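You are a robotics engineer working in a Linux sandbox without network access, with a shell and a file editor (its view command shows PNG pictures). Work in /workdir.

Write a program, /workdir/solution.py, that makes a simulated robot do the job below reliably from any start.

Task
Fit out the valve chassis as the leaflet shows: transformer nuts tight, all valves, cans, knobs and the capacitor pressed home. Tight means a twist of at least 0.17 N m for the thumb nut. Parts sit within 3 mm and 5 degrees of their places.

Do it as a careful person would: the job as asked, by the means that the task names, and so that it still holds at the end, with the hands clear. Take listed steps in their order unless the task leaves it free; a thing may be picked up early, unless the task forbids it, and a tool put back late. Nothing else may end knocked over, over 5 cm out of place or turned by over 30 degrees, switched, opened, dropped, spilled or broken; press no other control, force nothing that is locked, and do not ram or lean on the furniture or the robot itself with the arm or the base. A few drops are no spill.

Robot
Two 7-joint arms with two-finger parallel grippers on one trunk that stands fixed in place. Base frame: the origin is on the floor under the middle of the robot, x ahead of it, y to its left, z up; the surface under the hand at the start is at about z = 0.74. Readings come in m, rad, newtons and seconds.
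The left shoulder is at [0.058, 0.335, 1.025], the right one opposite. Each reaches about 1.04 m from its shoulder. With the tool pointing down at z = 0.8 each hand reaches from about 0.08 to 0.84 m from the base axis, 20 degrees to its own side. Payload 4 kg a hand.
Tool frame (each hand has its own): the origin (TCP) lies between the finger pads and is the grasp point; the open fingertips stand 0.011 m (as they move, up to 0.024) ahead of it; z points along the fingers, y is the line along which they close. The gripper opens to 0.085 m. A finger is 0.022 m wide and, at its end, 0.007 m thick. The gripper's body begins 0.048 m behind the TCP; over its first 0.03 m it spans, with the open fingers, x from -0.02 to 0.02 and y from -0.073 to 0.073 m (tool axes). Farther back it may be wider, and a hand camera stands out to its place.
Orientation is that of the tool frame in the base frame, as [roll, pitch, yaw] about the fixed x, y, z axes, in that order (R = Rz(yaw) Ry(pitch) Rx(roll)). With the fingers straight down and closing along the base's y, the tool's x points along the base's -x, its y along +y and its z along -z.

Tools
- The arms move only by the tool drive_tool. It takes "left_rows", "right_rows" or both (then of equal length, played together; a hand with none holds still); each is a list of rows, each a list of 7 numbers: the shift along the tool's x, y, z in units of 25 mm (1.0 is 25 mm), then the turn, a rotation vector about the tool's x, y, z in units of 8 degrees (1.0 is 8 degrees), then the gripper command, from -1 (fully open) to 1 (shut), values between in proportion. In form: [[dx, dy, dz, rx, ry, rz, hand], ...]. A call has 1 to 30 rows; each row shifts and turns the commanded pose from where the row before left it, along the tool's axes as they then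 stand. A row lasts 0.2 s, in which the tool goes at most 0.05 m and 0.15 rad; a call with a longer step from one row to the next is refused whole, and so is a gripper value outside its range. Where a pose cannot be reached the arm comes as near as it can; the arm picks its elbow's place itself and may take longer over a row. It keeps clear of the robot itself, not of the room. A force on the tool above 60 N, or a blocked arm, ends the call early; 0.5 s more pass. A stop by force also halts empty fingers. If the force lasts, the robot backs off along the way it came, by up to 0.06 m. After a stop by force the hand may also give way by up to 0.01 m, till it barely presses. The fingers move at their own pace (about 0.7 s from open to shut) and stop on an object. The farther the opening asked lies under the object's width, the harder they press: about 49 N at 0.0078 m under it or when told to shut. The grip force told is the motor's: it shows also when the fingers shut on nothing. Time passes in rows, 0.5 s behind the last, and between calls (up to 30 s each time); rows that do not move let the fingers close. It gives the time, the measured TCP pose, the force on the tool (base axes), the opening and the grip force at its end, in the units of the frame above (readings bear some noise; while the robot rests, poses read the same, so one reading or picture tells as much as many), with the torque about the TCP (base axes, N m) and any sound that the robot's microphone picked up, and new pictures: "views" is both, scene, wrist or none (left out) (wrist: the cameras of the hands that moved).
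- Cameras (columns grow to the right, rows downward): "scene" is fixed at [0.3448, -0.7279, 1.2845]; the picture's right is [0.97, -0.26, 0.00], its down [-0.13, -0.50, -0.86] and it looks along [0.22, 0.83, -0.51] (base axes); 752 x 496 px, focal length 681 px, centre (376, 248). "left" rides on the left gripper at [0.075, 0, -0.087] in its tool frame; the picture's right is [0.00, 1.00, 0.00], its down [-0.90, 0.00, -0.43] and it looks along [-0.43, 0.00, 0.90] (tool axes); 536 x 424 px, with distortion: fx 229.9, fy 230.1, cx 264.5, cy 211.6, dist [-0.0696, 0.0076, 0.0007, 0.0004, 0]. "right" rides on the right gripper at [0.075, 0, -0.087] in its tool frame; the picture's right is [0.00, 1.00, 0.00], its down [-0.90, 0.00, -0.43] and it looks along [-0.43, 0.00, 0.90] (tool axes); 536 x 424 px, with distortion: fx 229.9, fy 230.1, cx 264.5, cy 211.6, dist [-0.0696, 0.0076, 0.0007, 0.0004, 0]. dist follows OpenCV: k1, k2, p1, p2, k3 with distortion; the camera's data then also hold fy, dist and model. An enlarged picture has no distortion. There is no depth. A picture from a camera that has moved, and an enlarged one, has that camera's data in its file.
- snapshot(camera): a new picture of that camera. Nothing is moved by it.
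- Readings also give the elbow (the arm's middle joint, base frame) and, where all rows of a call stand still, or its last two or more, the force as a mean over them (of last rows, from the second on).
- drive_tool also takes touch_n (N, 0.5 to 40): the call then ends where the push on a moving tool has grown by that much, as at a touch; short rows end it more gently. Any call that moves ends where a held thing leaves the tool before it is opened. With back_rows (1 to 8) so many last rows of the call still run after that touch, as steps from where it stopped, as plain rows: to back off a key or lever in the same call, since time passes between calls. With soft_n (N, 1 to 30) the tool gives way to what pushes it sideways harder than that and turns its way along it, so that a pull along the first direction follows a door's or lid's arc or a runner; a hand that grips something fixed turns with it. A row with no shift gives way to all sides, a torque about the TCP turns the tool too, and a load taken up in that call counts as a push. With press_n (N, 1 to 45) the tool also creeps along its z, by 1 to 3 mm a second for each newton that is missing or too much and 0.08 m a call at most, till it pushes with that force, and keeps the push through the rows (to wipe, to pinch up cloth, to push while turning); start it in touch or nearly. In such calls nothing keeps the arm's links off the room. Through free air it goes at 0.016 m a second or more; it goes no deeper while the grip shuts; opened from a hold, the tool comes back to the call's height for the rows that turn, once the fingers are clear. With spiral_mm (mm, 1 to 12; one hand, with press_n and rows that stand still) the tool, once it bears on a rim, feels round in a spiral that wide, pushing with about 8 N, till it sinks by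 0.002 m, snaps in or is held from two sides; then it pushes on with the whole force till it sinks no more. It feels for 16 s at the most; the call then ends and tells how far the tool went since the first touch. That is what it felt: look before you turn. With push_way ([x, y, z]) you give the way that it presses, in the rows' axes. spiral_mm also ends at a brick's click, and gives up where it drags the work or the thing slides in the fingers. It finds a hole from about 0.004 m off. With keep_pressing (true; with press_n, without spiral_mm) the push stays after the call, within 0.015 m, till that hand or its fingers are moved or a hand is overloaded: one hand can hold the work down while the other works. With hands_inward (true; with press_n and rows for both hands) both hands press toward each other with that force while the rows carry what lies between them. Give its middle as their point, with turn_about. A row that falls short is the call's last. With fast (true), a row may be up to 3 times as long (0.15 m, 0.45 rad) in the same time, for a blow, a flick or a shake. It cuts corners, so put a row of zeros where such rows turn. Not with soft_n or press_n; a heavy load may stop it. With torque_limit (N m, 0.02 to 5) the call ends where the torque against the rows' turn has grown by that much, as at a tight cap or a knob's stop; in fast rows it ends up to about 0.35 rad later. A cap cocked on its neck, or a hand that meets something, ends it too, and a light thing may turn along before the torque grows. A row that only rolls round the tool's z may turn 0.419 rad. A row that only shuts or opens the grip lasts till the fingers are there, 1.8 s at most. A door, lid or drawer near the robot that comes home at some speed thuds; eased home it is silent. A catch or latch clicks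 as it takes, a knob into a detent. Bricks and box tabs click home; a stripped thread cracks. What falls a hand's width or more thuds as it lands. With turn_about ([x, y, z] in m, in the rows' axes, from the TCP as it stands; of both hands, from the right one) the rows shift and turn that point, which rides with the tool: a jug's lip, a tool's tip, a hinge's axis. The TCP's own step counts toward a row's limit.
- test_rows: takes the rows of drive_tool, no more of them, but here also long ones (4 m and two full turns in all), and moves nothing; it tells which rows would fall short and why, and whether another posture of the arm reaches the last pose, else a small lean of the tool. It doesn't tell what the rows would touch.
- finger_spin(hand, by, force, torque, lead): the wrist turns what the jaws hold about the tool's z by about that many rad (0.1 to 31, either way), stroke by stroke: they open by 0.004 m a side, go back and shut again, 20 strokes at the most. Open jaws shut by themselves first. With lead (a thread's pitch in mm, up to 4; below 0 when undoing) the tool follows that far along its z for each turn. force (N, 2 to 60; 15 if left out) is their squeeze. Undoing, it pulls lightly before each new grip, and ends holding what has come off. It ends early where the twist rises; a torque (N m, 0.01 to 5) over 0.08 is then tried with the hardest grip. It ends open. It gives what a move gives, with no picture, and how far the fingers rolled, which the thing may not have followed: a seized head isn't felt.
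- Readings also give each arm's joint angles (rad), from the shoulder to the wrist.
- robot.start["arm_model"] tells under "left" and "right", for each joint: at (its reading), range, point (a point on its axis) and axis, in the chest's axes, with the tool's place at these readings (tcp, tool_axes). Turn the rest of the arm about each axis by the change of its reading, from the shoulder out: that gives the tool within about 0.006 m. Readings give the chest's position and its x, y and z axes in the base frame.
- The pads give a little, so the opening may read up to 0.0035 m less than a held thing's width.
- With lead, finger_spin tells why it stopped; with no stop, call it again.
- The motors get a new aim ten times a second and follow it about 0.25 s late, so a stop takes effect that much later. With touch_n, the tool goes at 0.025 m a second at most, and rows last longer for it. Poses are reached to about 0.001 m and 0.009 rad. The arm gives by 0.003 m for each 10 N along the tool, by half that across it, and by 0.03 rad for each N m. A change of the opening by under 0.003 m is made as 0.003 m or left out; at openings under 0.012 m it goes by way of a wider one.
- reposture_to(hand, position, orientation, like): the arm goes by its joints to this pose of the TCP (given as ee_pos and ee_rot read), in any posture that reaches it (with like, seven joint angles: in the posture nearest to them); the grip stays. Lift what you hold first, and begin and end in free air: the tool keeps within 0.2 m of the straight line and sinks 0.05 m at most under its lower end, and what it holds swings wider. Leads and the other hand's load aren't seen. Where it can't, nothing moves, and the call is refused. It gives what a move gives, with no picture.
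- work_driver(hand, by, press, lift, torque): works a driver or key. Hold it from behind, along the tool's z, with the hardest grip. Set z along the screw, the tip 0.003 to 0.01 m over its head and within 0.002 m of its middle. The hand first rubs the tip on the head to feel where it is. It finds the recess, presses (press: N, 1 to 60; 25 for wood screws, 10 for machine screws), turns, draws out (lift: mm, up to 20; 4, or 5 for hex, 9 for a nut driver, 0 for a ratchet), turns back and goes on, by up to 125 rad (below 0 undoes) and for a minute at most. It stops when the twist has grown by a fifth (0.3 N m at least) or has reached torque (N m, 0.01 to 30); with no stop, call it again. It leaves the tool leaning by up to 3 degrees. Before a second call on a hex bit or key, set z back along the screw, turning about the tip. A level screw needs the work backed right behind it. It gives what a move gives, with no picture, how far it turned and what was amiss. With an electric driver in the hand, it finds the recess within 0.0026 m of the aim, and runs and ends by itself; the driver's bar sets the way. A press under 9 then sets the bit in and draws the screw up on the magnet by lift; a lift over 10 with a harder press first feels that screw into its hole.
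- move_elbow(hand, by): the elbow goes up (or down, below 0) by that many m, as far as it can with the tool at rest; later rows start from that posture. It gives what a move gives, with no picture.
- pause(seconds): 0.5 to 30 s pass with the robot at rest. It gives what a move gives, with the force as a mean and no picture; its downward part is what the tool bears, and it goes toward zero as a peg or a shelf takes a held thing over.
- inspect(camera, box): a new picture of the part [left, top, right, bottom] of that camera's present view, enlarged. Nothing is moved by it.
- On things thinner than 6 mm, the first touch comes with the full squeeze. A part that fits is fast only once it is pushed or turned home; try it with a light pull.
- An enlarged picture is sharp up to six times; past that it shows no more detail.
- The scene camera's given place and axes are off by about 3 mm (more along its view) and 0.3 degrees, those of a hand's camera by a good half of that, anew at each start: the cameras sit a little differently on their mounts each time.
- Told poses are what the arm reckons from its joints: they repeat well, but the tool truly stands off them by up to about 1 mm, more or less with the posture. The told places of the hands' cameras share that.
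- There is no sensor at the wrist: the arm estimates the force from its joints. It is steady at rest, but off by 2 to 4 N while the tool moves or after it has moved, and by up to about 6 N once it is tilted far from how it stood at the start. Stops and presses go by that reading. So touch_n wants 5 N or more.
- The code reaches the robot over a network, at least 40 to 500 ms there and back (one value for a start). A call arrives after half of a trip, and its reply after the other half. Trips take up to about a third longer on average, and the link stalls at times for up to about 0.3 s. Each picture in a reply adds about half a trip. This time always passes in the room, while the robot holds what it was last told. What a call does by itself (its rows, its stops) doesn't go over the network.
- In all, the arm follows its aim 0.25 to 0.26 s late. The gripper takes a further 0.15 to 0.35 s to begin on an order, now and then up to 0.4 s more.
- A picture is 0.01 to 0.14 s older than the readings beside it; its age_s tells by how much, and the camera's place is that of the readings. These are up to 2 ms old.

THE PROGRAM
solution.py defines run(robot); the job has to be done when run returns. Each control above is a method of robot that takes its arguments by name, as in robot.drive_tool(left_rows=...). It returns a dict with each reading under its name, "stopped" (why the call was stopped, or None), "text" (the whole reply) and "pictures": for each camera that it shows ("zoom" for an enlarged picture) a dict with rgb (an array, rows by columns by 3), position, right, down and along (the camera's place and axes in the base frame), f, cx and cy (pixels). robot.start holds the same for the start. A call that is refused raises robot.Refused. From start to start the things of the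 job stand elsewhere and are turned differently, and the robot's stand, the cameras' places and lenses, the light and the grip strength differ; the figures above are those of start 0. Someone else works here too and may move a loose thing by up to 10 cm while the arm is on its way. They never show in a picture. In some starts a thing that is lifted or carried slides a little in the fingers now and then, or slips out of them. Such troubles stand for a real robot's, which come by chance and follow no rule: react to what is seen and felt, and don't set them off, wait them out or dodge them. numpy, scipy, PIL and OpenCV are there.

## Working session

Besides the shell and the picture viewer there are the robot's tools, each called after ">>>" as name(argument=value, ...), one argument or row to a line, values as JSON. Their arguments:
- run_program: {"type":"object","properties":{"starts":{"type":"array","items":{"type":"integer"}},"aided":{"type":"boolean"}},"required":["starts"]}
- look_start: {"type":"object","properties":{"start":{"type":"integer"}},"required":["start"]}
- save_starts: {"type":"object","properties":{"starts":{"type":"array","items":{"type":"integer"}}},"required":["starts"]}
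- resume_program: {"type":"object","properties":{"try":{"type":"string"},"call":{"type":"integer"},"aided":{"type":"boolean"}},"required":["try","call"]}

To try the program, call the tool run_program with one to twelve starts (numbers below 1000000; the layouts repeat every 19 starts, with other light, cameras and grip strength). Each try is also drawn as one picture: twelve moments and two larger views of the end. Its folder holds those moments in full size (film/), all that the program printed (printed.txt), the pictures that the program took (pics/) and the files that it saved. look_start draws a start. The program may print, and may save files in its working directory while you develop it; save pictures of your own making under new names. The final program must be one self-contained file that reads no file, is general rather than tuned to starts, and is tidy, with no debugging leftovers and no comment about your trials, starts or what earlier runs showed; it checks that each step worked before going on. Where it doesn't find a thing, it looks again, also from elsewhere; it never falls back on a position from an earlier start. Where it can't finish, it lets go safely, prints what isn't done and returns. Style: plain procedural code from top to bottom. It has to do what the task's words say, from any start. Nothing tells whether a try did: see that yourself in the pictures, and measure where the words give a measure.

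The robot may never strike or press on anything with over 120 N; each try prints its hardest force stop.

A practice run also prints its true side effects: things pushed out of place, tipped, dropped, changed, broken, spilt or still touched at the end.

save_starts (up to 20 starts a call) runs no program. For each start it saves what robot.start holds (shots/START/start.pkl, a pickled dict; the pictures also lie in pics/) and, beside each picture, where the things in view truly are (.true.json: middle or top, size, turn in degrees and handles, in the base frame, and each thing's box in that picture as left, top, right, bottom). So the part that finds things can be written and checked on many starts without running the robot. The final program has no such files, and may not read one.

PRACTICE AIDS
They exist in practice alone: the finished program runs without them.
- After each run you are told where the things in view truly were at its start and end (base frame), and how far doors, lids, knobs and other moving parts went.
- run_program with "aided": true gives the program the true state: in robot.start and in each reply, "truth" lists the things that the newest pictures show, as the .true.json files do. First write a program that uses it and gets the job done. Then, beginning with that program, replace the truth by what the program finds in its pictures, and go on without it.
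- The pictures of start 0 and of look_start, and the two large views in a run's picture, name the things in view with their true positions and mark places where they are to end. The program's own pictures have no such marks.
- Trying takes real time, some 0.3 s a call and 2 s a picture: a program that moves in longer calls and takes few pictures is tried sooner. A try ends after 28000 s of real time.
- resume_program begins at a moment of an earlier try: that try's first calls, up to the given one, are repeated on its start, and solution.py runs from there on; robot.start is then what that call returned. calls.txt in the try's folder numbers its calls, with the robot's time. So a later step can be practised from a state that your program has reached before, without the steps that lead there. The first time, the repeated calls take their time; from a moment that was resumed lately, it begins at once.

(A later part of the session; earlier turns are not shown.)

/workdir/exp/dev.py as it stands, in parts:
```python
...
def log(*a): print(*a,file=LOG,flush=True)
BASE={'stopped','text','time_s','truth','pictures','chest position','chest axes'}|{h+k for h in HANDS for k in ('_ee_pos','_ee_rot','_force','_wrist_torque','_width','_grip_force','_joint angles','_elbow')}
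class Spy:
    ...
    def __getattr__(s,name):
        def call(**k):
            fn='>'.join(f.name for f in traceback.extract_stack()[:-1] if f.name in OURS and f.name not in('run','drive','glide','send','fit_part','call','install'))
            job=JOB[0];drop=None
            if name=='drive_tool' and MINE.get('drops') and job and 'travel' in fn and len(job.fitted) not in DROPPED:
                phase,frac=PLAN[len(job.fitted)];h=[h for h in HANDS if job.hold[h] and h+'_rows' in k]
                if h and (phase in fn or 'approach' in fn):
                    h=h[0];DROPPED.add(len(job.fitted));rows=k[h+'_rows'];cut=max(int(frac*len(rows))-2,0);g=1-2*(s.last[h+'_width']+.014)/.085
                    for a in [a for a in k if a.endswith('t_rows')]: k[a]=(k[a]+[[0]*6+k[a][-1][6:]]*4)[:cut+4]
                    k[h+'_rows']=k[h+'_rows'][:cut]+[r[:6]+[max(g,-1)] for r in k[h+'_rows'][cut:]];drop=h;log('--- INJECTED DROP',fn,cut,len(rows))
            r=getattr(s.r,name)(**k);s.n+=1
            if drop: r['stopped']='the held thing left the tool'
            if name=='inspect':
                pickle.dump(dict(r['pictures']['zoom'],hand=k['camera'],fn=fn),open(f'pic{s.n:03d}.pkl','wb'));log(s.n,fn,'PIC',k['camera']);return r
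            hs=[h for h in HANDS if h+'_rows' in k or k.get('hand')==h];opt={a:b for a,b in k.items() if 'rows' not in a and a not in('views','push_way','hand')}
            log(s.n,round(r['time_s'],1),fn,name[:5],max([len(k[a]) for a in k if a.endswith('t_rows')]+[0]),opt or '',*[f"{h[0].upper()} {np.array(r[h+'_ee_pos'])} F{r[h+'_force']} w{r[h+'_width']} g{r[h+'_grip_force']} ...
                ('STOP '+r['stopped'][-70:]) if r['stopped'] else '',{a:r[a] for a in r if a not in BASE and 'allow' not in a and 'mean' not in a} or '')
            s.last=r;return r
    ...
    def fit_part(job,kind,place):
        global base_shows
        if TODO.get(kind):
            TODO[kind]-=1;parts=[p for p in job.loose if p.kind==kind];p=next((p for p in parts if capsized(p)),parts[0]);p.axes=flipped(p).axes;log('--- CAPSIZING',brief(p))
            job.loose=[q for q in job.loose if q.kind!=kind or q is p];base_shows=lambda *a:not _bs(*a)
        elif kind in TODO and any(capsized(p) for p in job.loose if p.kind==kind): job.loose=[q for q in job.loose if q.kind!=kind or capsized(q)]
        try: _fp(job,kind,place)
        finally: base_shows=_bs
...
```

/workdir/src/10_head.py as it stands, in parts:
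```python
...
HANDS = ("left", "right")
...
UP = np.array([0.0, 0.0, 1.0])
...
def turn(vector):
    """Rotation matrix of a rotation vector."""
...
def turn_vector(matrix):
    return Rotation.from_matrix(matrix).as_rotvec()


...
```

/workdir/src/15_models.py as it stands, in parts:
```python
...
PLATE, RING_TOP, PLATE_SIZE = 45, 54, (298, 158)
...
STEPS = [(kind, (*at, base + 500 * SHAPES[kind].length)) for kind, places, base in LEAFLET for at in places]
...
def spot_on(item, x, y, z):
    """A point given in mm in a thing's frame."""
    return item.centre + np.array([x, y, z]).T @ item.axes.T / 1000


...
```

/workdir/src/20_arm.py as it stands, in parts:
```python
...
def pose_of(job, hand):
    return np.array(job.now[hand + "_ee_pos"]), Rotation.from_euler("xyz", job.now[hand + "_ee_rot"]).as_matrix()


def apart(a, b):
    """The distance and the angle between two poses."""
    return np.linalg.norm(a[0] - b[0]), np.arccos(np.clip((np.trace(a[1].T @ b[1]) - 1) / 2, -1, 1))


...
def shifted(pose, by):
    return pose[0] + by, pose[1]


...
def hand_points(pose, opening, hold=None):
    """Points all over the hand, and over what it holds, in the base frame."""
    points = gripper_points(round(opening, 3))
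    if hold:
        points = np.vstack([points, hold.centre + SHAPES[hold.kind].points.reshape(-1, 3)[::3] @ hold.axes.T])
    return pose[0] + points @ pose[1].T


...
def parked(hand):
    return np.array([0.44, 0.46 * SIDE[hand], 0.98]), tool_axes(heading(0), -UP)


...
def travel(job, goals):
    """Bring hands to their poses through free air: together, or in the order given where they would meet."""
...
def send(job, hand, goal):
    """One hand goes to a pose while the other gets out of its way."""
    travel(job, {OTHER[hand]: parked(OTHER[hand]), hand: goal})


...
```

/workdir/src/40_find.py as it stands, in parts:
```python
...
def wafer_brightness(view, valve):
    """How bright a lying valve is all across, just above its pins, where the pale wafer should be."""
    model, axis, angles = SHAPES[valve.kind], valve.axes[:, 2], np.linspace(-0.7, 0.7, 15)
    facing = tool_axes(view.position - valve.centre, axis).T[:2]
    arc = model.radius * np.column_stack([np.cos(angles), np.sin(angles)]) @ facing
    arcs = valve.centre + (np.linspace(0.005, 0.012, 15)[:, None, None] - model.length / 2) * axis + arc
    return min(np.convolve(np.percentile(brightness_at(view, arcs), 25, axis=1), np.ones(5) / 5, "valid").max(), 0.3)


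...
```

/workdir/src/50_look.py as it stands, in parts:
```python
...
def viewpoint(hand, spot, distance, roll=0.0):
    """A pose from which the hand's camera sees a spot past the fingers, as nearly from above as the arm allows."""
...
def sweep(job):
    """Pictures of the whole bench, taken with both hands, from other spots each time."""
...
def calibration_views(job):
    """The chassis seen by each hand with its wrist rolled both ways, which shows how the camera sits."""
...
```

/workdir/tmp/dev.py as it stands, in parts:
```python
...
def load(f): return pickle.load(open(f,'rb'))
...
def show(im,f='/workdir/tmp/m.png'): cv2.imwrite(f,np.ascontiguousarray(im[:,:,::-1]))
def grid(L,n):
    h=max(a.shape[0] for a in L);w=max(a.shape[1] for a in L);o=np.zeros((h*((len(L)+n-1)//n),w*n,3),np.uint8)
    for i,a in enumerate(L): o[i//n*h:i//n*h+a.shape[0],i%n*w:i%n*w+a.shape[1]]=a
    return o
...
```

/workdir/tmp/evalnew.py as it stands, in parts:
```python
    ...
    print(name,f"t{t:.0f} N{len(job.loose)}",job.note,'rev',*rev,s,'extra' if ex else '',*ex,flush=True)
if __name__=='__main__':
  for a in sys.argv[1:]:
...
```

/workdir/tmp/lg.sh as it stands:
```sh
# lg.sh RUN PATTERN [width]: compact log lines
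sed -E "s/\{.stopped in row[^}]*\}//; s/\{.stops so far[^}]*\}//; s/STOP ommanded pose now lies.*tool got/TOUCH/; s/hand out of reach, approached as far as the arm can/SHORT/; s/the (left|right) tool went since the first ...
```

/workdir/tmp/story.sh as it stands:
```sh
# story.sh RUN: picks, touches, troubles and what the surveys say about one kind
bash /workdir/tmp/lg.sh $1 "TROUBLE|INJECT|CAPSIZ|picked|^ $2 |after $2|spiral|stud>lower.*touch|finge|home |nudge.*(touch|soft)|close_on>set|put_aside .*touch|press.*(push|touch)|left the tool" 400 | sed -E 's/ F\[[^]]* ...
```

View /workdir/runs/025_start55/film.png

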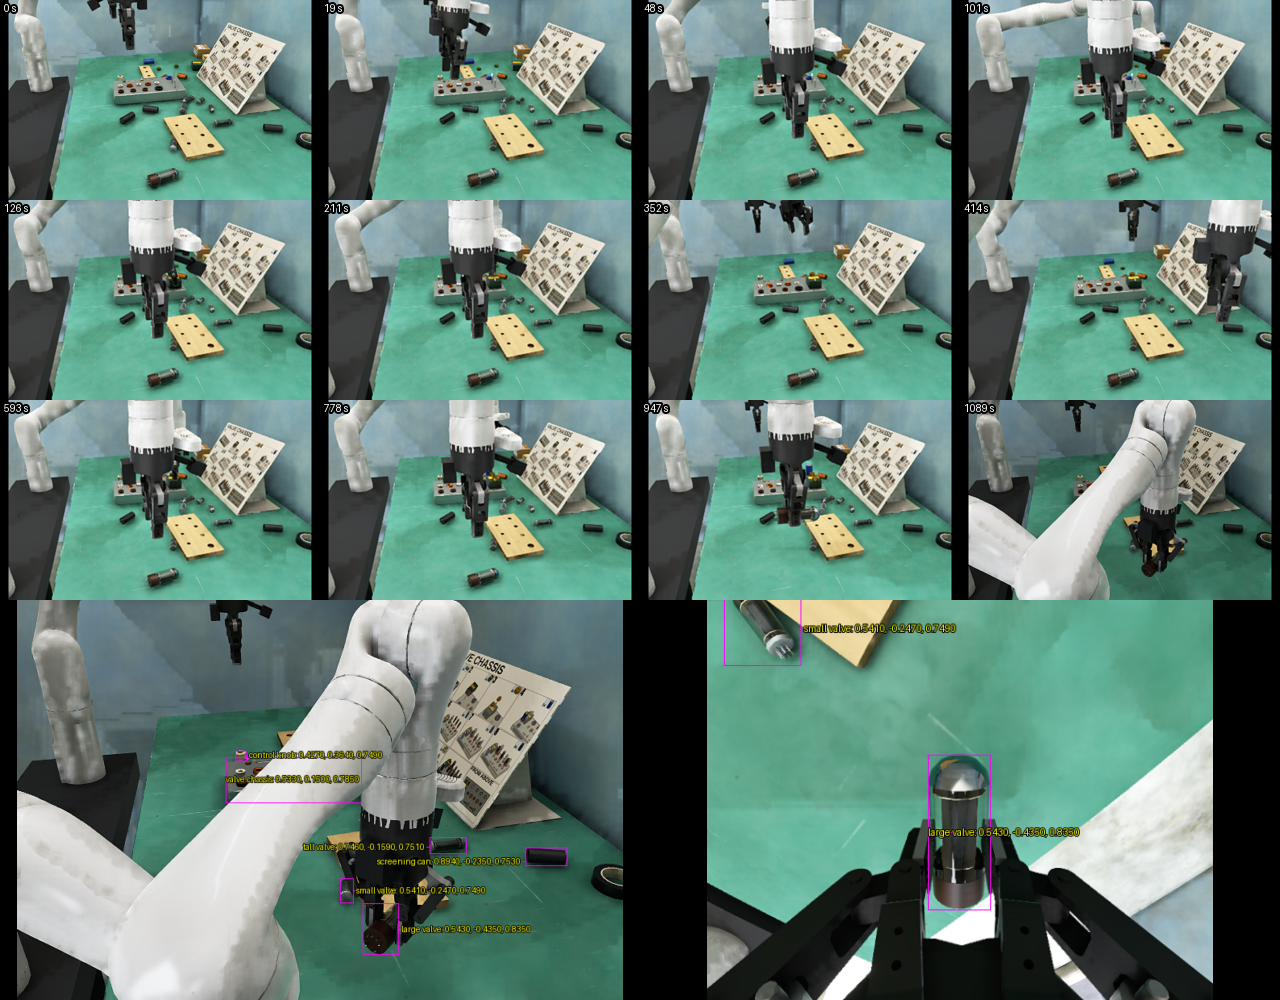

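```bash
cd /workdir
python3 - <<'EOF'
s=open('/workdir/exp/dev.py').read()
s=s.replace("""            r=getattr(s.r,name)(**k);s.n+=1
""","""            try: r=getattr(s.r,name)(**k);s.n+=1
            except s.Refused as e: log('REFUSED',name,fn,e);raise
""")
s=s.replace("""g{r[h+'_grip_force']}" for h in hs]""","""g{r[h+'_grip_force']} J{np.round(r[h+'_joint angles'],2)}" for h in hs]""")
open('/workdir/exp/dev.py','w').write(s)
s=open('/workdir/tmp/lg.sh').read()
s=s.replace('sed -E "','sed -E "${NOJ-s/ J\\[[^]]*\\]//g;} ')
open('/workdir/tmp/lg.sh','w').write(s)
EOF
cat > exp/e55.py <<'EOF'

def _run(robot):
    job = SimpleNamespace(robot=robot, now=robot.start)
    job.__dict__.update(pickle.load(open('/workdir/runs/025_start55/state254.pkl','rb')))
    job.aim={h:pose_of(job,h) for h in HANDS};job.fitted=[];job.sweeps=3
    global look
    _look=look;look=lambda *a,**k:None
    sweep(job);look=_look
    travel(job,{h:parked(h) for h in HANDS})
    job.fitted=STEPS[:4]
    for _ in range(1):
        try: fit_part(job,*STEPS[4])
        except Trouble: pass
install=lambda *a:None
EOF
./build.sh src/90_run.py exp/dev.py exp/e55.py
```

```text
(no output)
```

>>> run_program(
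  starts=[55],
)

```text
start 55: the program ran to its end; ended at 51 s after 21 calls; force stops 0; side effects: vc large0 is still touched; picture: runs/026_start55/film.png
truly, at the start (base frame, m): valve chassis middle [0.533, 0.15, 0.785], turned 179.0 degrees; mains transformer middle [0.856, 0.422, 0.758], turned -12.0 degrees; small valve middle [0.541, -0.247, 0.749], turned -14.0 degrees; small valve middle [0.749, -0.049, 0.749], turned 168.0 degrees; small valve middle [0.73, 0.023, 0.749], turned -48.0 degrees; tall valve middle [0.641, -0.023, 0.751], turned -22.0 degrees; tall valve middle [0.682, 0.041, 0.751], turned 124.0 degrees; tall valve middle [0.746, -0.159, 0.751], turned -88.0 degrees; large valve middle [0.477, -0.381, 0.755], turned -76.0 degrees; copper coil can middle [0.638, 0.296, 0.753], turned 44.0 degrees; copper coil can middle [0.732, 0.3, 0.753], turned 131.0 degrees; smoothing capacitor middle [0.614, 0.566, 0.755], turned 4.0 degrees; screening can middle [0.513, -0.008, 0.753], turned -26.0 degrees; screening can middle [0.419, -0.054, 0.753], turned 43.0 degrees; screening can middle [0.894, -0.235, 0.753], turned 158.0 degrees; control knob middle [0.427, 0.364, 0.749], turned 162.0 degrees
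truly, at the end (base frame, m): valve chassis middle [0.533, 0.15, 0.785], turned 179.0 degrees; mains transformer middle [0.856, 0.422, 0.758], turned -12.0 degrees; small valve middle [0.541, -0.247, 0.749], turned -14.0 degrees; small valve middle [0.749, -0.049, 0.749], turned 168.0 degrees; small valve middle [0.73, 0.023, 0.749], turned -48.0 degrees; tall valve middle [0.641, -0.023, 0.751], turned -22.0 degrees; tall valve middle [0.682, 0.041, 0.751], turned 124.0 degrees; tall valve middle [0.746, -0.159, 0.751], turned -88.0 degrees; large valve middle [0.611, -0.301, 0.819], turned -59.0 degrees; copper coil can middle [0.638, 0.296, 0.753], turned 44.0 degrees; copper coil can middle [0.732, 0.3, 0.753], turned 131.0 degrees; smoothing capacitor middle [0.614, 0.566, 0.755], turned 4.0 degrees; screening can middle [0.513, -0.008, 0.753], turned -26.0 degrees; screening can middle [0.419, -0.054, 0.753], turned 43.0 degrees; screening can middle [0.894, -0.235, 0.753], turned 158.0 degrees; control knob middle [0.427, 0.364, 0.749], turned 162.0 degrees
```

```bash
cd /workdir; grep " R \[\|REFUSED\|TROUBLE" runs/026_start55/log.txt | sed -E 's/ L \[[^J]*J\[[^]]*\]//; s/ F\[[^]]*\] w[0-9.]* g[0-9.]*//; s/  +/ /g' | cut -c1-200
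```

```text
1 6.2 sweep>travel drive 27 R [ 0.3948 -0.0699 1.0098] J[ 0.43 0.33 -0.32 1.6 0.11 1.24 -0.1 ] 
2 8.3 sweep>travel drive 5 R [ 0.5915 -0.0645 1.0102] J[ 0.38 0.74 -0.2 0.9 0.14 1.51 -0.07] 
3 10.1 sweep>travel drive 4 R [ 0.7298 -0.0836 0.9949] J[ 0.3 0.89 -0.16 0.68 0.14 1.34 -0.05] 
4 12.5 sweep>travel drive 4 R [ 0.7244 -0.2596 0.9939] J[ 0.05 0.74 -0.12 0.97 0.09 1.19 -0.04] 
5 14.9 sweep>travel drive 4 R [ 0.5886 -0.2549 1.0106] J[ 0.06 0.57 -0.14 1.19 0.08 1.38 -0.05] 
6 17.2 sweep>travel drive 4 R [ 0.4218 -0.2495 1.013 ] J[ 0.07 0.28 -0.19 1.65 0.05 1.34 -0.04] 
7 19.9 sweep>travel drive 5 R [ 0.4221 -0.4508 1.0127] J[-0.28 0.3 0.06 1.62 -0.01 1.35 0.03] 
8 22.2 sweep>travel drive 4 R [ 0.5875 -0.4444 1.011 ] J[-0.22 0.58 -0. 1.17 0.01 1.39 0.01] 
9 24.3 sweep>travel drive 3 R [ 0.7247 -0.4362 0.9953] J[-0.17 0.75 -0.01 0.94 0. 1.21 0. ] 
10 27.6 travel drive 9 R [ 0.44 -0.4604 0.9803] J[-0.37 0.29 -0.04 1.74 0.01 1.11 0.33] 
11 29.3 pick>travel drive 4 R [ 0.4645 -0.3816 0.829 ] J[-0.2 0.54 -0.09 1.94 0.08 0.67 0.26] 
13 30.8 pick drive 1 R [ 0.4659 -0.3827 0.8004] J[-0.19 0.6 -0.08 1.96 0.08 0.58 0.25] 
14 33.1 pick>feel_toward drive 8 {'touch_n': 10} R [ 0.4664 -0.3827 0.7651] J[-0.18 0.68 -0.07 1.98 0.09 0.48 0.24] 
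15 34.8 pick>close_on>set_grip drive 1 R [ 0.4663 -0.3827 0.7651] J[-0.18 0.68 -0.07 1.98 0.09 0.48 0.24] 
16 36.8 lift drive 6 {'touch_n': 9} R [ 0.4665 -0.3829 0.7902] J[-0.19 0.62 -0.08 1.97 0.09 0.55 0.25] 
17 41.2 hand_over>travel drive 17 R [ 0.61 -0.3153 0.819 ] J[-0.77 1.22 -0.91 1.29 0.08 1.06 1.76] 
20 48.7 hand_over>let_go>set_grip drive 1 R [ 0.6099 -0.3158 0.819 ] J[-0.77 1.22 -0.91 1.29 0.08 1.07 1.76] 
21 50.6 hand_over drive 2 R [ 0.61 -0.357 0.8607] J[-0.81 1.17 -0.92 1.2 0.07 1.23 1.77] 
```

```bash
cd /workdir && bash tmp/lg.sh 025_start55 "^(7[5-9]|8[0-9]|9[0-9]|10[0-2]|15[4-9]|1[6-7][0-9]|18[0-2]|21[0-9]|24[3-9]|25[0-4]) |TROUBLE|picked|home|after" 300 | sed -E 's/ F\[[^]]*\]//g; s/ g[0-9.]+//g; s/\{touch_n: [0-9]+\}//' | grep -v "PIC\|sweep>travel" | cut -c1-165 | head -90
```

```text
 after transformer [.8572 .4223 .7585] ax[0. 0. 1.] fit .90
 picked left cost 9.9 way 3.6 aside False hold transformer [-0. -0. .0071] ax[.26 0. -.97] fit -1.00 recv None
 home [.6378 .1206 .8059] chassis [.5338 .1493 .74] 178.56
 after nut [.6466 .4428 .748] ax[0. 0. 1.] fit .87
 picked left cost .6 way .0 aside False hold nut [0. 0. .0176] ax[0. 0. -1.] fit -1.00 recv None
 home [.6417 .1469 .8458] chassis [.5335 .1498 .74] 178.47
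75 335.0 withdraw 2 L [.641 .147 .8725] w.0351 
76 337.9 travel 9 L [.7542 .4701 .8336] w.0392 
 after nut [.7537 .4683 .748] ax[0. 0. 1.] fit .87
78 339.6 pick 1 L [.7531 .468 .8002] w.0392 
79 341.8 feel_toward 7  L [.7522 .4681 .7625] w.0392 
80 343.3 close_on>set_grip 1 L [.7525 .4677 .7636] w.0228 
 picked left cost 2.1 way .0 aside False hold nut [0. 0. .0176] ax[0. 0. -1.] fit -1.00 recv None
81 345.2 lift 6  L [.752 .4679 .7886] w.0228 
82 348.4 travel 11 L [.6392 .0955 .8758] w.0228 
84 352.1 find_chassis_again>travel 12 L [.4397 .4599 .9796] w.0228 R [.569 .0863 1.0381] w.0603 
86 354.4 find_chassis_again>travel 2 R [.4882 .1026 1.0483] w.0603 
88 355.9 find_chassis_again>travel 2 R [.4035 .1269 1.0539] w.0603 
90 360.8 travel 13 L [.6387 .0963 .875] w.0228 R [.4405 -.46 .9798] w.0603 
92 364.8 find_chassis_again>travel 13 L [.4407 .4605 .9795] w.0228 R [.5682 .087 1.0389] w.0603 
94 367.0 find_chassis_again>travel 2 R [.4871 .1034 1.0491] w.0603 
96 368.5 find_chassis_again>travel 2 R [.4041 .1266 1.0554] w.0603 
98 372.8 travel 13 L [.6382 .0962 .8751] w.0228 R [.4404 -.4615 .9795] w.0603 
100 376.7 find_chassis_again>travel 13 L [.4407 .4601 .9799] w.0228 R [.5684 .0865 1.0392] w.0603 
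102 378.4 find_chassis_again>travel 2 R [.4874 .1049 1.0492] w.0603 
!!! TROUBLE the chassis is not where it was
 after nut [.67 .4503 .748] ax[0. 0. 1.] fit .87
 picked left cost .6 way .0 aside False hold nut [0. 0. .0176] ax[0. 0. -1.] fit -1.00 recv None
 home [.6414 .0944 .8456] chassis [.5345 .149 .74] 178.64
154 658.3 withdraw 3 L [.6391 .0951 .8774] w.0372 
155 664.1 look_at_end>travel 11 L [.6729 .571 .8846] w.0452 
 after capacitor [.6162 .566 .7555] ax[-1. -.06 -0.] fit .91
157 667.6 travel 2 L [.6242 .5658 .8303] w.0452 
 after capacitor [.6157 .5657 .7555] ax[-1. -.08 -0.] fit .91
159 671.3 pick 1 L [.6232 .5665 .801] w.0452 
160 673.6 feel_toward 8  L [.6229 .5664 .765] w.0452 
161 675.5 close_on>set_grip 1 L [.6231 .5665 .7655] w.0308 
 picked left cost 5.8 way .0 aside False hold capacitor [-.0085 0. .0097] ax[-1. -0. 0.] fit -1.00 recv capacitor [-.0077 0. .033] ax[.41 0. -.91] fit -1.00
162 677.6 lift 6  L [.6235 .5671 .7912] w.0308 
163 682.8 hand_over>travel 19 L [.5509 -.0877 .8218] w.0308 
164 686.8 hand_over>travel 9 R [.5447 -.1589 .878] w.0603 
165 689.5 hand_over>feel_toward 10  R [.5439 -.1239 .8435] w.0603 
166 691.3 hand_over>close_on>set_grip 1 R [.5439 -.1242 .8434] w.0308 
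167 692.6 hand_over>let_go>set_grip 1 L [.5508 -.0874 .8217] w.0508 
168 694.0 hand_over 2 L [.5498 -.0449 .8638] w.0508 
169 698.1 travel 13 L [.4386 .4602 .9815] w.0508 R [.6388 .1955 .919] w.0308 
171 699.4 approach 1 R [.6391 .197 .9183] w.0308 
 home [.6383 .1974 .854] chassis [.534 .1507 .74] 178.63
172 700.5 lower 2 R [.6385 .1972 .8728] w.0308 
173 702.5 lower 7  R [.6381 .1975 .8582] w.0308 TOUCH 
174 704.2 press>push 5 {press_n: 39.468} R [.6357 .1953 .8552] w.0308 
175 707.4 press>push 10 {press_n: 39.468} R [.6326 .1925 .8494] w.0308 STOP hand): the arm was blocked; the commanded pose is now the measured one 
176 708.6 press_harder>let_go>set_grip 1 R [.6333 .1922 .8486] w.0392 
177 709.9 press_harder>withdraw 3 R [.6332 .1922 .8829] w.0392 
178 711.5 press_harder>set_grip 1 R [.6334 .1921 .883] w.0 
179 712.4 press_harder>lower 1 R [.6432 .2022 .8934] w.0 
180 714.2 press_harder>lower 6  R [.6439 .2024 .8817] w.0 TOUCH 
181 718.4 press_harder>press>push 15 {press_n: 45} R [.6413 .2011 .8813] w.0 STOP hand): the arm was blocked; the commanded pose is now the measured one 
!!! TROUBLE the capacitor does not snap in
182 719.7 withdraw 3 R [.6418 .2008 .9184] w.0 
210 778.4 travel 7 L [.639 .1956 .9184] w.0448 R [.4409 -.4593 .9809] w.0608 
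 after capacitor [.6385 .1941 .8235] ax[0. 0. 1.] fit .69
212 780.4 pick 1 L [.6402 .1947 .8904] w.0448 
213 782.9 feel_toward 8  L [.6382 .194 .8543] w.0448 
214 784.5 close_on>set_grip 1 L [.641 .1967 .8566] w.0316 
 picked left cost 2.2 way .0 aside False hold capacitor [0. 0. .0312] ax[0. 0. -1.] fit -1.00 recv None
215 785.8 lift 6  L [.6415 .1971 .8565] w.0312 TOUCH 
216 786.7 lift 1 L [.6415 .1971 .8565] w.0312 
217 788.1 lift>let_go>set_grip 1 L [.6402 .1961 .8571] w.0396 
!!! TROUBLE the capacitor does not come up
218 789.6 finish_in_place>withdraw 4 L [.6394 .1961 .9176] w.0396 
246 851.3 travel 7 L [.6399 .1986 .9198] w.0456 R [.4399 -.4602 .9796] w.0608 
 after capacitor [.6414 .1981 .8235] ax[0. 0. 1.] fit .62
248 853.6 pick 1 L [.6414 .198 .8894] w.0456 
249 855.7 feel_toward 7  L [.6412 .1982 .8537] w.0456 
250 857.8 close_on>set_grip 1 L [.6421 .1991 .8547] w.0308 
 picked left cost 2.8 way .0 aside False hold capacitor [0. 0. .0312] ax[0. 0. -1.] fit -1.00 recv None
251 859.1 lift 6  L [.6422 .1992 .8547] w.0308 TOUCH 
252 860.0 lift 1 L [.6425 .1996 .8547] w.0308 
253 861.6 lift>let_go>set_grip 1 L [.6424 .1994 .8547] w.0392 
254 863.1 finish_in_place>withdraw 4 L [.6413 .1982 .9152] w.0392 
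 after large valve [.4788 -.3797 .7555] ax[.98 .2 0.] fit .76
 picked right cost 2.3 way .0 aside False hold large valve [.012 -0. .0097] ax[1. 0. -0.] fit -1.00 recv large valve [-0. 0. .0267] ax[0. 0. -1.] fit -1.00
!!! TROUBLE an arm did not get where it should
!!! TROUBLE an arm did not get where it should
!!! TROUBLE an arm did not get where it should
!!! TROUBLE an arm did not get where it should
!!! TROUBLE an arm did not get where it should
!!! TROUBLE an arm did not get where it should
!!! TROUBLE an arm did not get where it should
```

```bash
cd /workdir && cat > exp/e55.py <<'EOF'

def _run(robot):
    job = SimpleNamespace(robot=robot, now=robot.start)
    job.__dict__.update(pickle.load(open('/workdir/runs/025_start55/state154.pkl','rb')))
    job.aim={h:pose_of(job,h) for h in HANDS};job.sweeps=0
    global look
    _look=look;look=lambda *a,**k:None
    sweep(job);calibration_views(job)
    for _ in range(2):
        for x in (-110,0,110): send(job,'right',viewpoint('right',spot_on(job.chassis,x,0,PLATE),.36))
        travel(job,{h:parked(h) for h in HANDS})
    sweep(job);look=_look
    travel(job,{h:parked(h) for h in HANDS})
    for i in (3,4):
        try: fit_part(job,*STEPS[i])
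        except Trouble: job.fitted.append(STEPS[i])
EOF
./build.sh src/90_run.py exp/dev.py exp/e55.py; python3 - <<'EOF'
exec(open('/workdir/tmp/dev.py').read())
L=[load(f'/workdir/runs/025_start55/pic{n:03d}.pkl')['rgb'] for n in (83,143)]
show(grid(L,2))
EOF
grep "^14[2-4] " runs/025_start55/log.txt | cut -c1-120
```

```text
142 457.4 lift drive 6 {'touch_n': 9} L [0.6701 0.4506 0.7909] F[1.0, 0.3, -1.2] w0.0248 g59.6  
143 460.3 approach>travel drive 10  L [0.6405 0.0953 0.8783] F[0.9, 1.1, -0.2] w0.0248 g59.6  
144 approach>look PIC leftTraceback (most recent call last):
  File "<stdin>", line 2, in <module>
  File "<string>", line 5, in load
FileNotFoundError: [Errno 2] No such file or directory: '/workdir/runs/025_start55/pic143.pkl'
```

>>> run_program(
  starts=[55],
)

```text
start 55: the program ran to its end; ended at 177 s after 73 calls; force stops 0; side effects: none; picture: runs/027_start55/film.png
truly, at the start (base frame, m): valve chassis middle [0.533, 0.15, 0.785], turned 179.0 degrees; mains transformer middle [0.856, 0.422, 0.758], turned -12.0 degrees; small valve middle [0.541, -0.247, 0.749], turned -14.0 degrees; small valve middle [0.749, -0.049, 0.749], turned 168.0 degrees; small valve middle [0.73, 0.023, 0.749], turned -48.0 degrees; tall valve middle [0.641, -0.023, 0.751], turned -22.0 degrees; tall valve middle [0.682, 0.041, 0.751], turned 124.0 degrees; tall valve middle [0.746, -0.159, 0.751], turned -88.0 degrees; large valve middle [0.477, -0.381, 0.755], turned -76.0 degrees; copper coil can middle [0.638, 0.296, 0.753], turned 44.0 degrees; copper coil can middle [0.732, 0.3, 0.753], turned 131.0 degrees; smoothing capacitor middle [0.614, 0.566, 0.755], turned 4.0 degrees; screening can middle [0.513, -0.008, 0.753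], turned -26.0 degrees; screening can middle [0.419, -0.054, 0.753], turned 43.0 degrees; screening can middle [0.894, -0.235, 0.753], turned 158.0 degrees; control knob middle [0.427, 0.364, 0.749], turned 162.0 degrees
truly, at the end (base frame, m): valve chassis middle [0.533, 0.15, 0.785], turned 179.0 degrees; mains transformer middle [0.856, 0.422, 0.758], turned -12.0 degrees; small valve middle [0.541, -0.247, 0.749], turned -14.0 degrees; small valve middle [0.749, -0.049, 0.749], turned 168.0 degrees; small valve middle [0.73, 0.023, 0.749], turned -48.0 degrees; tall valve middle [0.641, -0.023, 0.751], turned -22.0 degrees; tall valve middle [0.682, 0.041, 0.751], turned 124.0 degrees; tall valve middle [0.746, -0.159, 0.751], turned -88.0 degrees; large valve middle [0.57, 0.097, 0.832], turned -99.0 degrees; copper coil can middle [0.638, 0.296, 0.753], turned 44.0 degrees; copper coil can middle [0.732, 0.3, 0.753], turned 131.0 degrees; smoothing capacitor middle [0.641, 0.2, 0.821], turned 134.0 degrees; screening can middle [0.513, -0.008, 0.753], turned -26.0 degrees; screening can middle [0.419, -0.054, 0.753], turned 43.0 degrees; screening can middle [0.894, -0.235, 0.753], turned 158.0 degrees; control knob middle [0.427, 0.364, 0.749], turned 162.0 degrees
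```

```bash
cd /workdir; grep " R \[\|REFUSED\|TROUBLE" runs/027_start55/log.txt | sed -E 's/ L \[[^J]*J\[[^]]*\]//; s/ w[0-9.]* g[0-9.]*//; s/  +/ /g' | grep -v "sweep>travel" | cut -c1-170 | tail -36;  python3 - <<'EOF'
exec(open('/workdir/tmp/dev.py').read())
L=[load(f'/workdir/runs/025_start55/pic{n:03d}.pkl')['rgb'] for n in (83,144)]
show(grid(L,2))
EOF
```

```text
10 28.3 calibration_views>travel drive 13 R [ 0.4401 -0.4605 0.9799] F[0.2, 1.2, -1.4] J[-0.37 0.29 -0.04 1.74 0.02 1.11 0.32] 
12 40.0 calibration_views>travel drive 20 R [0.5332 0.1335 0.9652] F[-0.7, 1.4, -0.7] J[ 0.64 1.03 -0.62 0.54 0.53 1.66 1.8 ] 
13 46.6 calibration_views>travel drive 28 R [0.4738 0.1876 0.9657] F[0.0, 0.2, -1.4] J[ 0.88 0.97 -0.07 0.56 0.06 1.61 -1.98] 
14 50.0 travel drive 13 R [0.5692 0.0853 1.0394] F[-1.8, 1.9, -1.2] J[ 0.5 0.73 -0.44 0.9 0.33 1.32 -0.16] 
15 51.1 travel drive 2 R [0.4894 0.103 1.0502] F[-0.7, 1.3, -1.2] J[ 0.6 0.7 -0.46 0.9 0.31 1.47 -0.16] 
16 52.5 travel drive 2 R [0.4052 0.1263 1.0555] F[0.5, 1.3, -0.7] J[ 0.73 0.7 -0.48 0.88 0.3 1.62 -0.17] 
17 56.0 travel drive 13 R [ 0.4392 -0.4608 0.9808] F[-0.5, 2.9, -2.7] J[-0.41 0.29 -0.1 1.73 0.03 1.12 0.3 ] 
18 59.2 travel drive 12 R [0.571 0.0853 1.0391] F[-2.0, 0.6, -0.9] J[ 0.54 0.73 -0.36 0.87 0.27 1.34 -0.13] 
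19 60.3 travel drive 2 R [0.4893 0.1023 1.0498] F[-0.2, 1.6, 0.2] J[ 0.62 0.68 -0.38 0.92 0.26 1.45 -0.13] 
20 61.6 travel drive 2 R [0.405 0.1261 1.0554] F[-1.1, 1.2, 0.0] J[ 0.76 0.69 -0.4 0.88 0.26 1.61 -0.14] 
21 65.8 travel drive 13 R [ 0.4407 -0.4588 0.9795] F[-0.1, 1.1, -0.6] J[-0.34 0.29 -0.01 1.74 0. 1.12 0.33] 
31 88.4 travel drive 11 R [ 0.4402 -0.4603 0.9797] F[0.0, 1.1, -0.8] J[-0.42 0.29 -0.12 1.74 0.04 1.11 0.29] 
41 112.4 hand_over>travel drive 9 R [ 0.5424 -0.1589 0.8794] F[-2.4, 1.8, -1.2] J[-0.77 0.94 -1.07 2.12 -0.87 -0.03 0.84] 
42 115.3 hand_over>feel_toward drive 11 {'touch_n': 10} R [ 0.5443 -0.1231 0.8437] F[-2.0, 0.7, 0.0] J[-0.7 1.13 -1.14 2.13 -0.79 -0.25 0.82] 
43 117.0 hand_over>close_on>set_grip drive 1 R [ 0.5442 -0.124 0.8438] F[-2.4, -1.7, -0.8] J[-0.7 1.12 -1.14 2.13 -0.79 -0.25 0.82] 
46 123.5 approach>travel drive 13 R [0.6385 0.1958 0.92 ] F[-0.7, 1.3, -1.3] J[ 0.72 0.97 -0.02 0.79 0. 0.96 0.03] 
48 124.9 approach drive 1 R [0.6372 0.1964 0.9203] F[-1.0, 1.4, -0.3] J[ 0.72 0.97 -0.02 0.79 0. 0.96 0.03] 
49 126.1 press_home>lower drive 2 R [0.637 0.1965 0.8736] F[-1.2, 1.4, -1.4] J[ 0.73 1.01 -0.02 0.86 0.01 0.86 0.02] 
50 128.0 press_home>lower drive 7 {'touch_n': 6} R [0.6371 0.1965 0.8583] F[-1.4, 0.6, -1.0] J[ 0.72 1.02 -0.02 0.88 0.01 0.83 0.02] STOP ommanded pose now lies on the ro
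51 129.7 press_home>press>push drive 5 {'press_n': 39.006} R [0.6356 0.1947 0.8554] F[-1.8, -0.8, 21.1] J[ 0.72 1. -0.02 0.96 0.01 0.73 0.02] 
52 132.9 press_home>press>push drive 10 {'press_n': 39.006} R [0.6348 0.1941 0.849 ] F[-1.4, 3.2, -1.1] J[ 0.72 0.98 -0.03 1.04 0.02 0.63 0.02] STOP hand): the arm was bl
53 134.1 press_home>let_go>set_grip drive 1 R [0.6349 0.1942 0.8476] F[-1.9, 2.6, 0.3] J[ 0.72 0.98 -0.03 1.04 0.02 0.63 0.02] {'stops so far': 1}
54 135.6 withdraw drive 4 R [0.6353 0.1943 0.9191] F[-2.0, 1.8, -1.5] J[ 0.72 0.91 -0.03 0.95 0.02 0.79 0.02] {'stops so far': 1}
55 140.0 pick>travel drive 13 R [ 0.4646 -0.3805 0.8286] F[-1.4, 2.5, -0.8] J[-0.1 0.54 0.04 1.94 -0.03 0.66 0.37] {'stops so far': 1}
57 141.8 pick drive 1 R [ 0.4667 -0.3823 0.7993] F[-0.5, 1.2, -0.5] J[-0.1 0.6 0.04 1.96 -0.04 0.58 0.36] {'stops so far': 1}
58 144.0 pick>feel_toward drive 7 {'touch_n': 10} R [ 0.4668 -0.3823 0.7643] F[-0.4, 2.7, -0.5] J[-0.11 0.68 0.03 1.98 -0.04 0.48 0.37] {'stops so far': 1}
59 146.8 pick>close_on>set_grip drive 1 R [ 0.4659 -0.3822 0.7642] F[-0.3, 1.8, -0.6] J[-0.11 0.68 0.03 1.98 -0.04 0.48 0.37] {'stops so far': 1}
60 148.8 lift drive 6 {'touch_n': 9} R [ 0.4662 -0.3831 0.7899] F[-0.7, 1.3, -2.1] J[-0.11 0.62 0.04 1.97 -0.04 0.56 0.36] {'stops so far': 1}
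61 154.1 hand_over>travel drive 17 R [ 0.6094 -0.3157 0.8177] F[0.1, 1.6, -0.9] J[-0.71 1.15 -0.76 1.3 -0.08 1.07 1.87] {'stops so far': 1}
64 160.9 hand_over>let_go>set_grip drive 1 R [ 0.6097 -0.3158 0.8178] F[-1.6, 1.0, -1.0] J[-0.72 1.16 -0.76 1.29 -0.08 1.07 1.88] {'stops so far': 1}
65 162.2 hand_over drive 2 R [ 0.6096 -0.3568 0.8607] F[-0.2, 2.0, -0.9] J[-0.76 1.11 -0.77 1.22 -0.08 1.21 1.88] {'stops so far': 1}
66 166.4 approach>travel drive 16 R [ 0.44 -0.4607 0.9803] F[-0.9, 0.7, -3.2] J[-0.51 0.3 -0.23 1.74 0.08 1.11 0.26] {'stops so far': 1}
```

View /workdir/tmp/m.png

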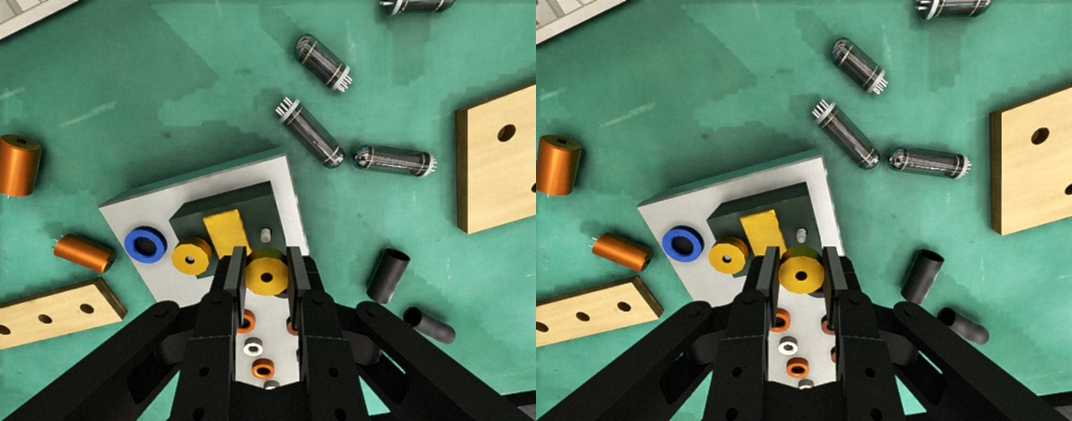

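```bash
cd /workdir && cat > tmp/posturestudy.py <<'EOF'
exec(open('/workdir/tmp/dev.py').read())
d=load(glob.glob('/workdir/shots/*/start.pkl')[0]);print([k for k in d if 'chest' in k],d['chest position'],d['chest axes'])
def tool_at(hand,joints):
    m=d['arm_model'][hand];p,R=np.array(m['tcp']),np.array(m['tool_axes']).T
    for point,axis,by in reversed(list(zip(m['point'],m['axis'],np.subtract(joints,m['at'])))):
        S=turn(by*np.array(axis));p,R=point+S@(p-point),S@R
    return p+d['chest position'],R
for h in HANDS: print(h,apart(tool_at(h,d[h+'_joint angles']),(np.array(d[h+'_ee_pos']),Rotation.from_euler('xyz',d[h+'_ee_rot']).as_matrix())))
print(tool_at('right',[-0.77,0.94,-1.07,2.12,-0.87,-0.03,0.84]),tool_at('right',[0,.3,0,1.4,0,1.4,0]))
lim=np.array(d['arm_model']['right']['range']);rs=np.random.RandomState(0)
def postures(goal,n=400):
    out=[]
    for _ in range(n):
        def f(q):
            p,R=tool_at('right',q);return np.r_[p-goal[0],.3*turn_vector(R@goal[1].T)]
        r=least_squares(f,rs.uniform(*lim.T),bounds=lim.T,max_nfev=60)
        if r.cost<1e-7: out.append(r.x)
    return np.array(out)
if __name__=='__main__':
  for name,goal in (('a',shifted(parked('right'),.02*UP)),('b',(np.array([.5,-.335,1.1]),parked('right')[1]))):
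    Q=postures(goal,250);pickle.dump(Q,open(f'/workdir/tmp/post_{name}.pkl','wb'));print(len(Q))
EOF
python3 tmp/posturestudy.py
```

```text
['chest position', 'chest axes'] [-0.0002, -0.0001, 1.0248] [[1.0, 0.0, 0.0], [0.0, 1.0, 0.0], [0.0, 0.0, 1.0]]
left (0.00043234308414785206, 0.00031519245764247746)
right (0.0005338379963372026, 0.0016846886377552607)
(array([ 0.5454, -0.1593,  0.8807]), array([[ 0.912 ,  0.0008,  0.4101],
       [-0.2876, -0.7117,  0.6409],
       [ 0.2924, -0.7025, -0.6488]])) (array([ 0.5087, -0.3287,  1.0771]), array([[ 0.9991,  0.0001,  0.0417],
       [ 0.0001, -1.    , -0.0002],
       [ 0.0417,  0.0002, -0.9991]]))
105
68
```

```bash
cd /workdir && cat > tmp/ps2.py <<'EOF'
exec(open('/workdir/tmp/posturestudy.py').read().split("if __name__")[0].replace('print(','(lambda *a:0)('))
Q=load('/workdir/tmp/post_a.pkl');goal=shifted(parked('right'),.02*UP)
U=np.array([-.37,.29,0,1.72,0,1.13,.33])
def path(qs,n=12):
    P=[];dev=0;sink=0
    for a,b in zip(qs,qs[1:]):
        pts=[tool_at('right',a+(b-a)*s) for s in np.linspace(0,1,n)];p=np.array([x[0] for x in pts]);A,B=p[0],p[-1]
        t=np.clip((p-A)@(B-A)/max((B-A)@(B-A),1e-9),0,1);dev=max(dev,np.linalg.norm(p-A-t[:,None]*(B-A),axis=1).max());sink=max(sink,min(A[2],B[2])-p[:,2].min());P+=pts
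    return dev,sink,np.vstack([hand_points(p,.06)[::7] for p in P])
for q in Q[np.argsort(Q[:,1])][::3]:
    dev,sink,pts=path([q,U]);s=f'{np.round(q,1)} single dev {dev:.2f} sink {sink:.2f} |'
    T=np.array([0,.3,0,1.4,0,1.4,0]);dev,sink,pts=path([q+(T-q)*s for s in np.linspace(0,1,5)],5)
    print(s,f'4 stages dev {dev:.2f} sink {sink:.2f} z {pts[:,2].min():.2f} x {pts[:,0].min():.2f}..{pts[:,0].max():.2f} y {pts[:,1].min():.2f}..{pts[:,1].max():.2f}')
EOF
python3 tmp/ps2.py
```

```text
[ 2.1 -1.2  1.   1.7  1.1  2.  -0.8] single dev 0.23 sink 0.00 | 4 stages dev 0.02 sink 0.00 z 0.98 x 0.19..0.60 y -0.56..-0.22
[ 2.1 -1.2  1.1  1.7  1.1  2.  -0.8] single dev 0.23 sink 0.00 | 4 stages dev 0.02 sink 0.00 z 0.98 x 0.20..0.60 y -0.56..-0.22
[-2.8 -1.2 -1.   1.7 -1.1  2.   1.5] single dev 0.23 sink 0.00 | 4 stages dev 0.02 sink 0.00 z 0.98 x 0.20..0.60 y -0.52..-0.25
[ 1.9 -0.9  1.4  1.7  0.9  1.6 -0.6] single dev 0.18 sink 0.00 | 4 stages dev 0.01 sink 0.00 z 0.98 x 0.25..0.60 y -0.54..-0.24
[-2.6 -0.7 -1.6  1.7 -0.7  1.5  1.1] single dev 0.16 sink 0.00 | 4 stages dev 0.01 sink 0.00 z 0.98 x 0.28..0.60 y -0.53..-0.26
[-2.6 -0.6 -1.7  1.7 -0.6  1.4  1. ] single dev 0.14 sink 0.00 | 4 stages dev 0.01 sink 0.00 z 0.98 x 0.29..0.60 y -0.52..-0.26
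[-2.7 -0.5 -1.8  1.7 -0.5  1.4  0.9] single dev 0.14 sink 0.00 | 4 stages dev 0.01 sink 0.00 z 0.98 x 0.30..0.60 y -0.53..-0.26
[ 2.  -0.5  2.   1.7  0.4  1.3 -0.1] single dev 0.12 sink 0.00 | 4 stages dev 0.01 sink 0.00 z 0.98 x 0.33..0.60 y -0.53..-0.26
[-2.9 -0.4 -2.3  1.7 -0.3  1.2  0.7] single dev 0.12 sink 0.00 | 4 stages dev 0.00 sink 0.00 z 0.98 x 0.32..0.60 y -0.53..-0.26
[ 2.1 -0.3  2.3  1.7 -2.9 -1.2 -3.1] single dev 0.42 sink 0.00 | 4 stages dev 0.06 sink 0.00 z 0.98 x 0.35..0.72 y -0.61..-0.16
[ 2.2 -0.3  2.4  1.7 -2.9 -1.2 -3. ] single dev 0.42 sink 0.00 | 4 stages dev 0.06 sink 0.00 z 0.98 x 0.35..0.72 y -0.61..-0.17
[ 2.2 -0.3  2.4  1.7 -2.9 -1.2 -3. ] single dev 0.42 sink 0.00 | 4 stages dev 0.06 sink 0.00 z 0.98 x 0.35..0.72 y -0.61..-0.17
[ 2.4 -0.3  2.6  1.7 -3.  -1.2 -2.9] single dev 0.42 sink 0.00 | 4 stages dev 0.06 sink 0.00 z 0.98 x 0.35..0.73 y -0.62..-0.17
[ 2.4 -0.3  2.7  1.7 -3.  -1.2 -2.9] single dev 0.42 sink 0.00 | 4 stages dev 0.06 sink 0.00 z 0.98 x 0.35..0.73 y -0.62..-0.17
[ 3.  -0.3 -2.8  1.7  3.1 -1.2 -2.7] single dev 1.06 sink 0.00 | 4 stages dev 0.24 sink 0.00 z 0.98 x -0.57..0.60 y -0.96..0.31
[ 2.9 -0.3 -2.9  1.7 -0.1  1.2  0.5] single dev 0.79 sink 0.00 | 4 stages dev 0.11 sink 0.00 z 0.98 x -0.39..0.60 y -0.80..0.16
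[-0.1  0.3  0.3  1.7 -0.1  1.2  0.4] single dev 0.00 sink 0.00 | 4 stages dev 0.00 sink 0.00 z 0.98 x 0.39..0.60 y -0.53..-0.26
[-0.   0.3  0.4  1.7 -0.1  1.2  0.4] single dev 0.00 sink 0.00 | 4 stages dev 0.00 sink 0.00 z 0.98 x 0.38..0.60 y -0.53..-0.26
[-0.4  0.3 -0.1  1.7  0.   1.2  0.3] single dev 0.00 sink 0.00 | 4 stages dev 0.00 sink 0.00 z 0.98 x 0.38..0.60 y -0.53..-0.26
[ 0.   0.3  0.5  1.7 -0.1  1.2  0.5] single dev 0.00 sink 0.00 | 4 stages dev 0.00 sink 0.00 z 0.98 x 0.38..0.60 y -0.53..-0.26
[ 0.1  0.3  0.5  1.7  3.  -1.2 -2.6] single dev 0.33 sink 0.00 | 4 stages dev 0.04 sink 0.00 z 0.98 x 0.38..0.79 y -0.59..-0.26
[-0.6  0.3 -0.4  1.7 -3.  -1.2 -2.9] single dev 0.33 sink 0.00 | 4 stages dev 0.04 sink 0.00 z 0.98 x 0.38..0.80 y -0.61..-0.19
[ 0.2  0.3  0.7  1.7  2.9 -1.2 -2.6] single dev 0.33 sink 0.00 | 4 stages dev 0.03 sink 0.00 z 0.98 x 0.38..0.79 y -0.59..-0.26
[ 0.4  0.4  1.   1.7 -0.3  1.2  0.7] single dev 0.01 sink 0.01 | 4 stages dev 0.00 sink 0.00 z 0.98 x 0.38..0.60 y -0.53..-0.26
[-0.9  0.4 -0.8  1.7  0.3  1.2  0.1] single dev 0.01 sink 0.00 | 4 stages dev 0.00 sink 0.00 z 0.98 x 0.38..0.60 y -0.53..-0.26
[ 0.5  0.4  1.2  1.7 -0.4  1.3  0.8] single dev 0.02 sink 0.01 | 4 stages dev 0.00 sink 0.00 z 0.98 x 0.38..0.60 y -0.53..-0.26
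[-1.1  0.5 -1.1  1.7 -2.7 -1.3  3. ] single dev 0.33 sink 0.00 | 4 stages dev 0.04 sink 0.00 z 0.98 x 0.38..0.81 y -0.59..-0.17
[-1.1  0.5 -1.1  1.7 -2.7 -1.3  3. ] single dev 0.33 sink 0.00 | 4 stages dev 0.04 sink 0.00 z 0.98 x 0.38..0.81 y -0.59..-0.17
[-1.2  0.6 -1.4  1.7 -2.5 -1.4  2.9] single dev 0.33 sink 0.00 | 4 stages dev 0.04 sink 0.00 z 0.98 x 0.38..0.82 y -0.57..-0.16
[ 0.6  0.7  1.6  1.7  2.4 -1.5 -2. ] single dev 0.34 sink 0.00 | 4 stages dev 0.03 sink 0.01 z 0.98 x 0.38..0.80 y -0.65..-0.26
[-1.2  0.9 -1.7  1.7 -2.3 -1.6  2.6] single dev 0.33 sink 0.00 | 4 stages dev 0.04 sink 0.01 z 0.97 x 0.38..0.83 y -0.54..-0.14
[ 0.5  1.   2.   1.7  2.2 -1.8 -1.7] single dev 0.36 sink 0.01 | 4 stages dev 0.03 sink 0.02 z 0.96 x 0.38..0.79 y -0.70..-0.26
[-1.1  1.1 -2.   1.7  1.1  1.9 -0.8] single dev 0.11 sink 0.06 | 4 stages dev 0.01 sink 0.00 z 0.94 x 0.39..0.60 y -0.53..-0.26
[ 0.5  1.2  2.1  1.7  2.1 -2.  -1.6] single dev 0.38 sink 0.02 | 4 stages dev 0.03 sink 0.03 z 0.96 x 0.39..0.78 y -0.73..-0.26
[ 0.4  1.2  2.2  1.7  2.1 -2.  -1.6] single dev 0.38 sink 0.02 | 4 stages dev 0.03 sink 0.03 z 0.96 x 0.38..0.78 y -0.74..-0.26
```

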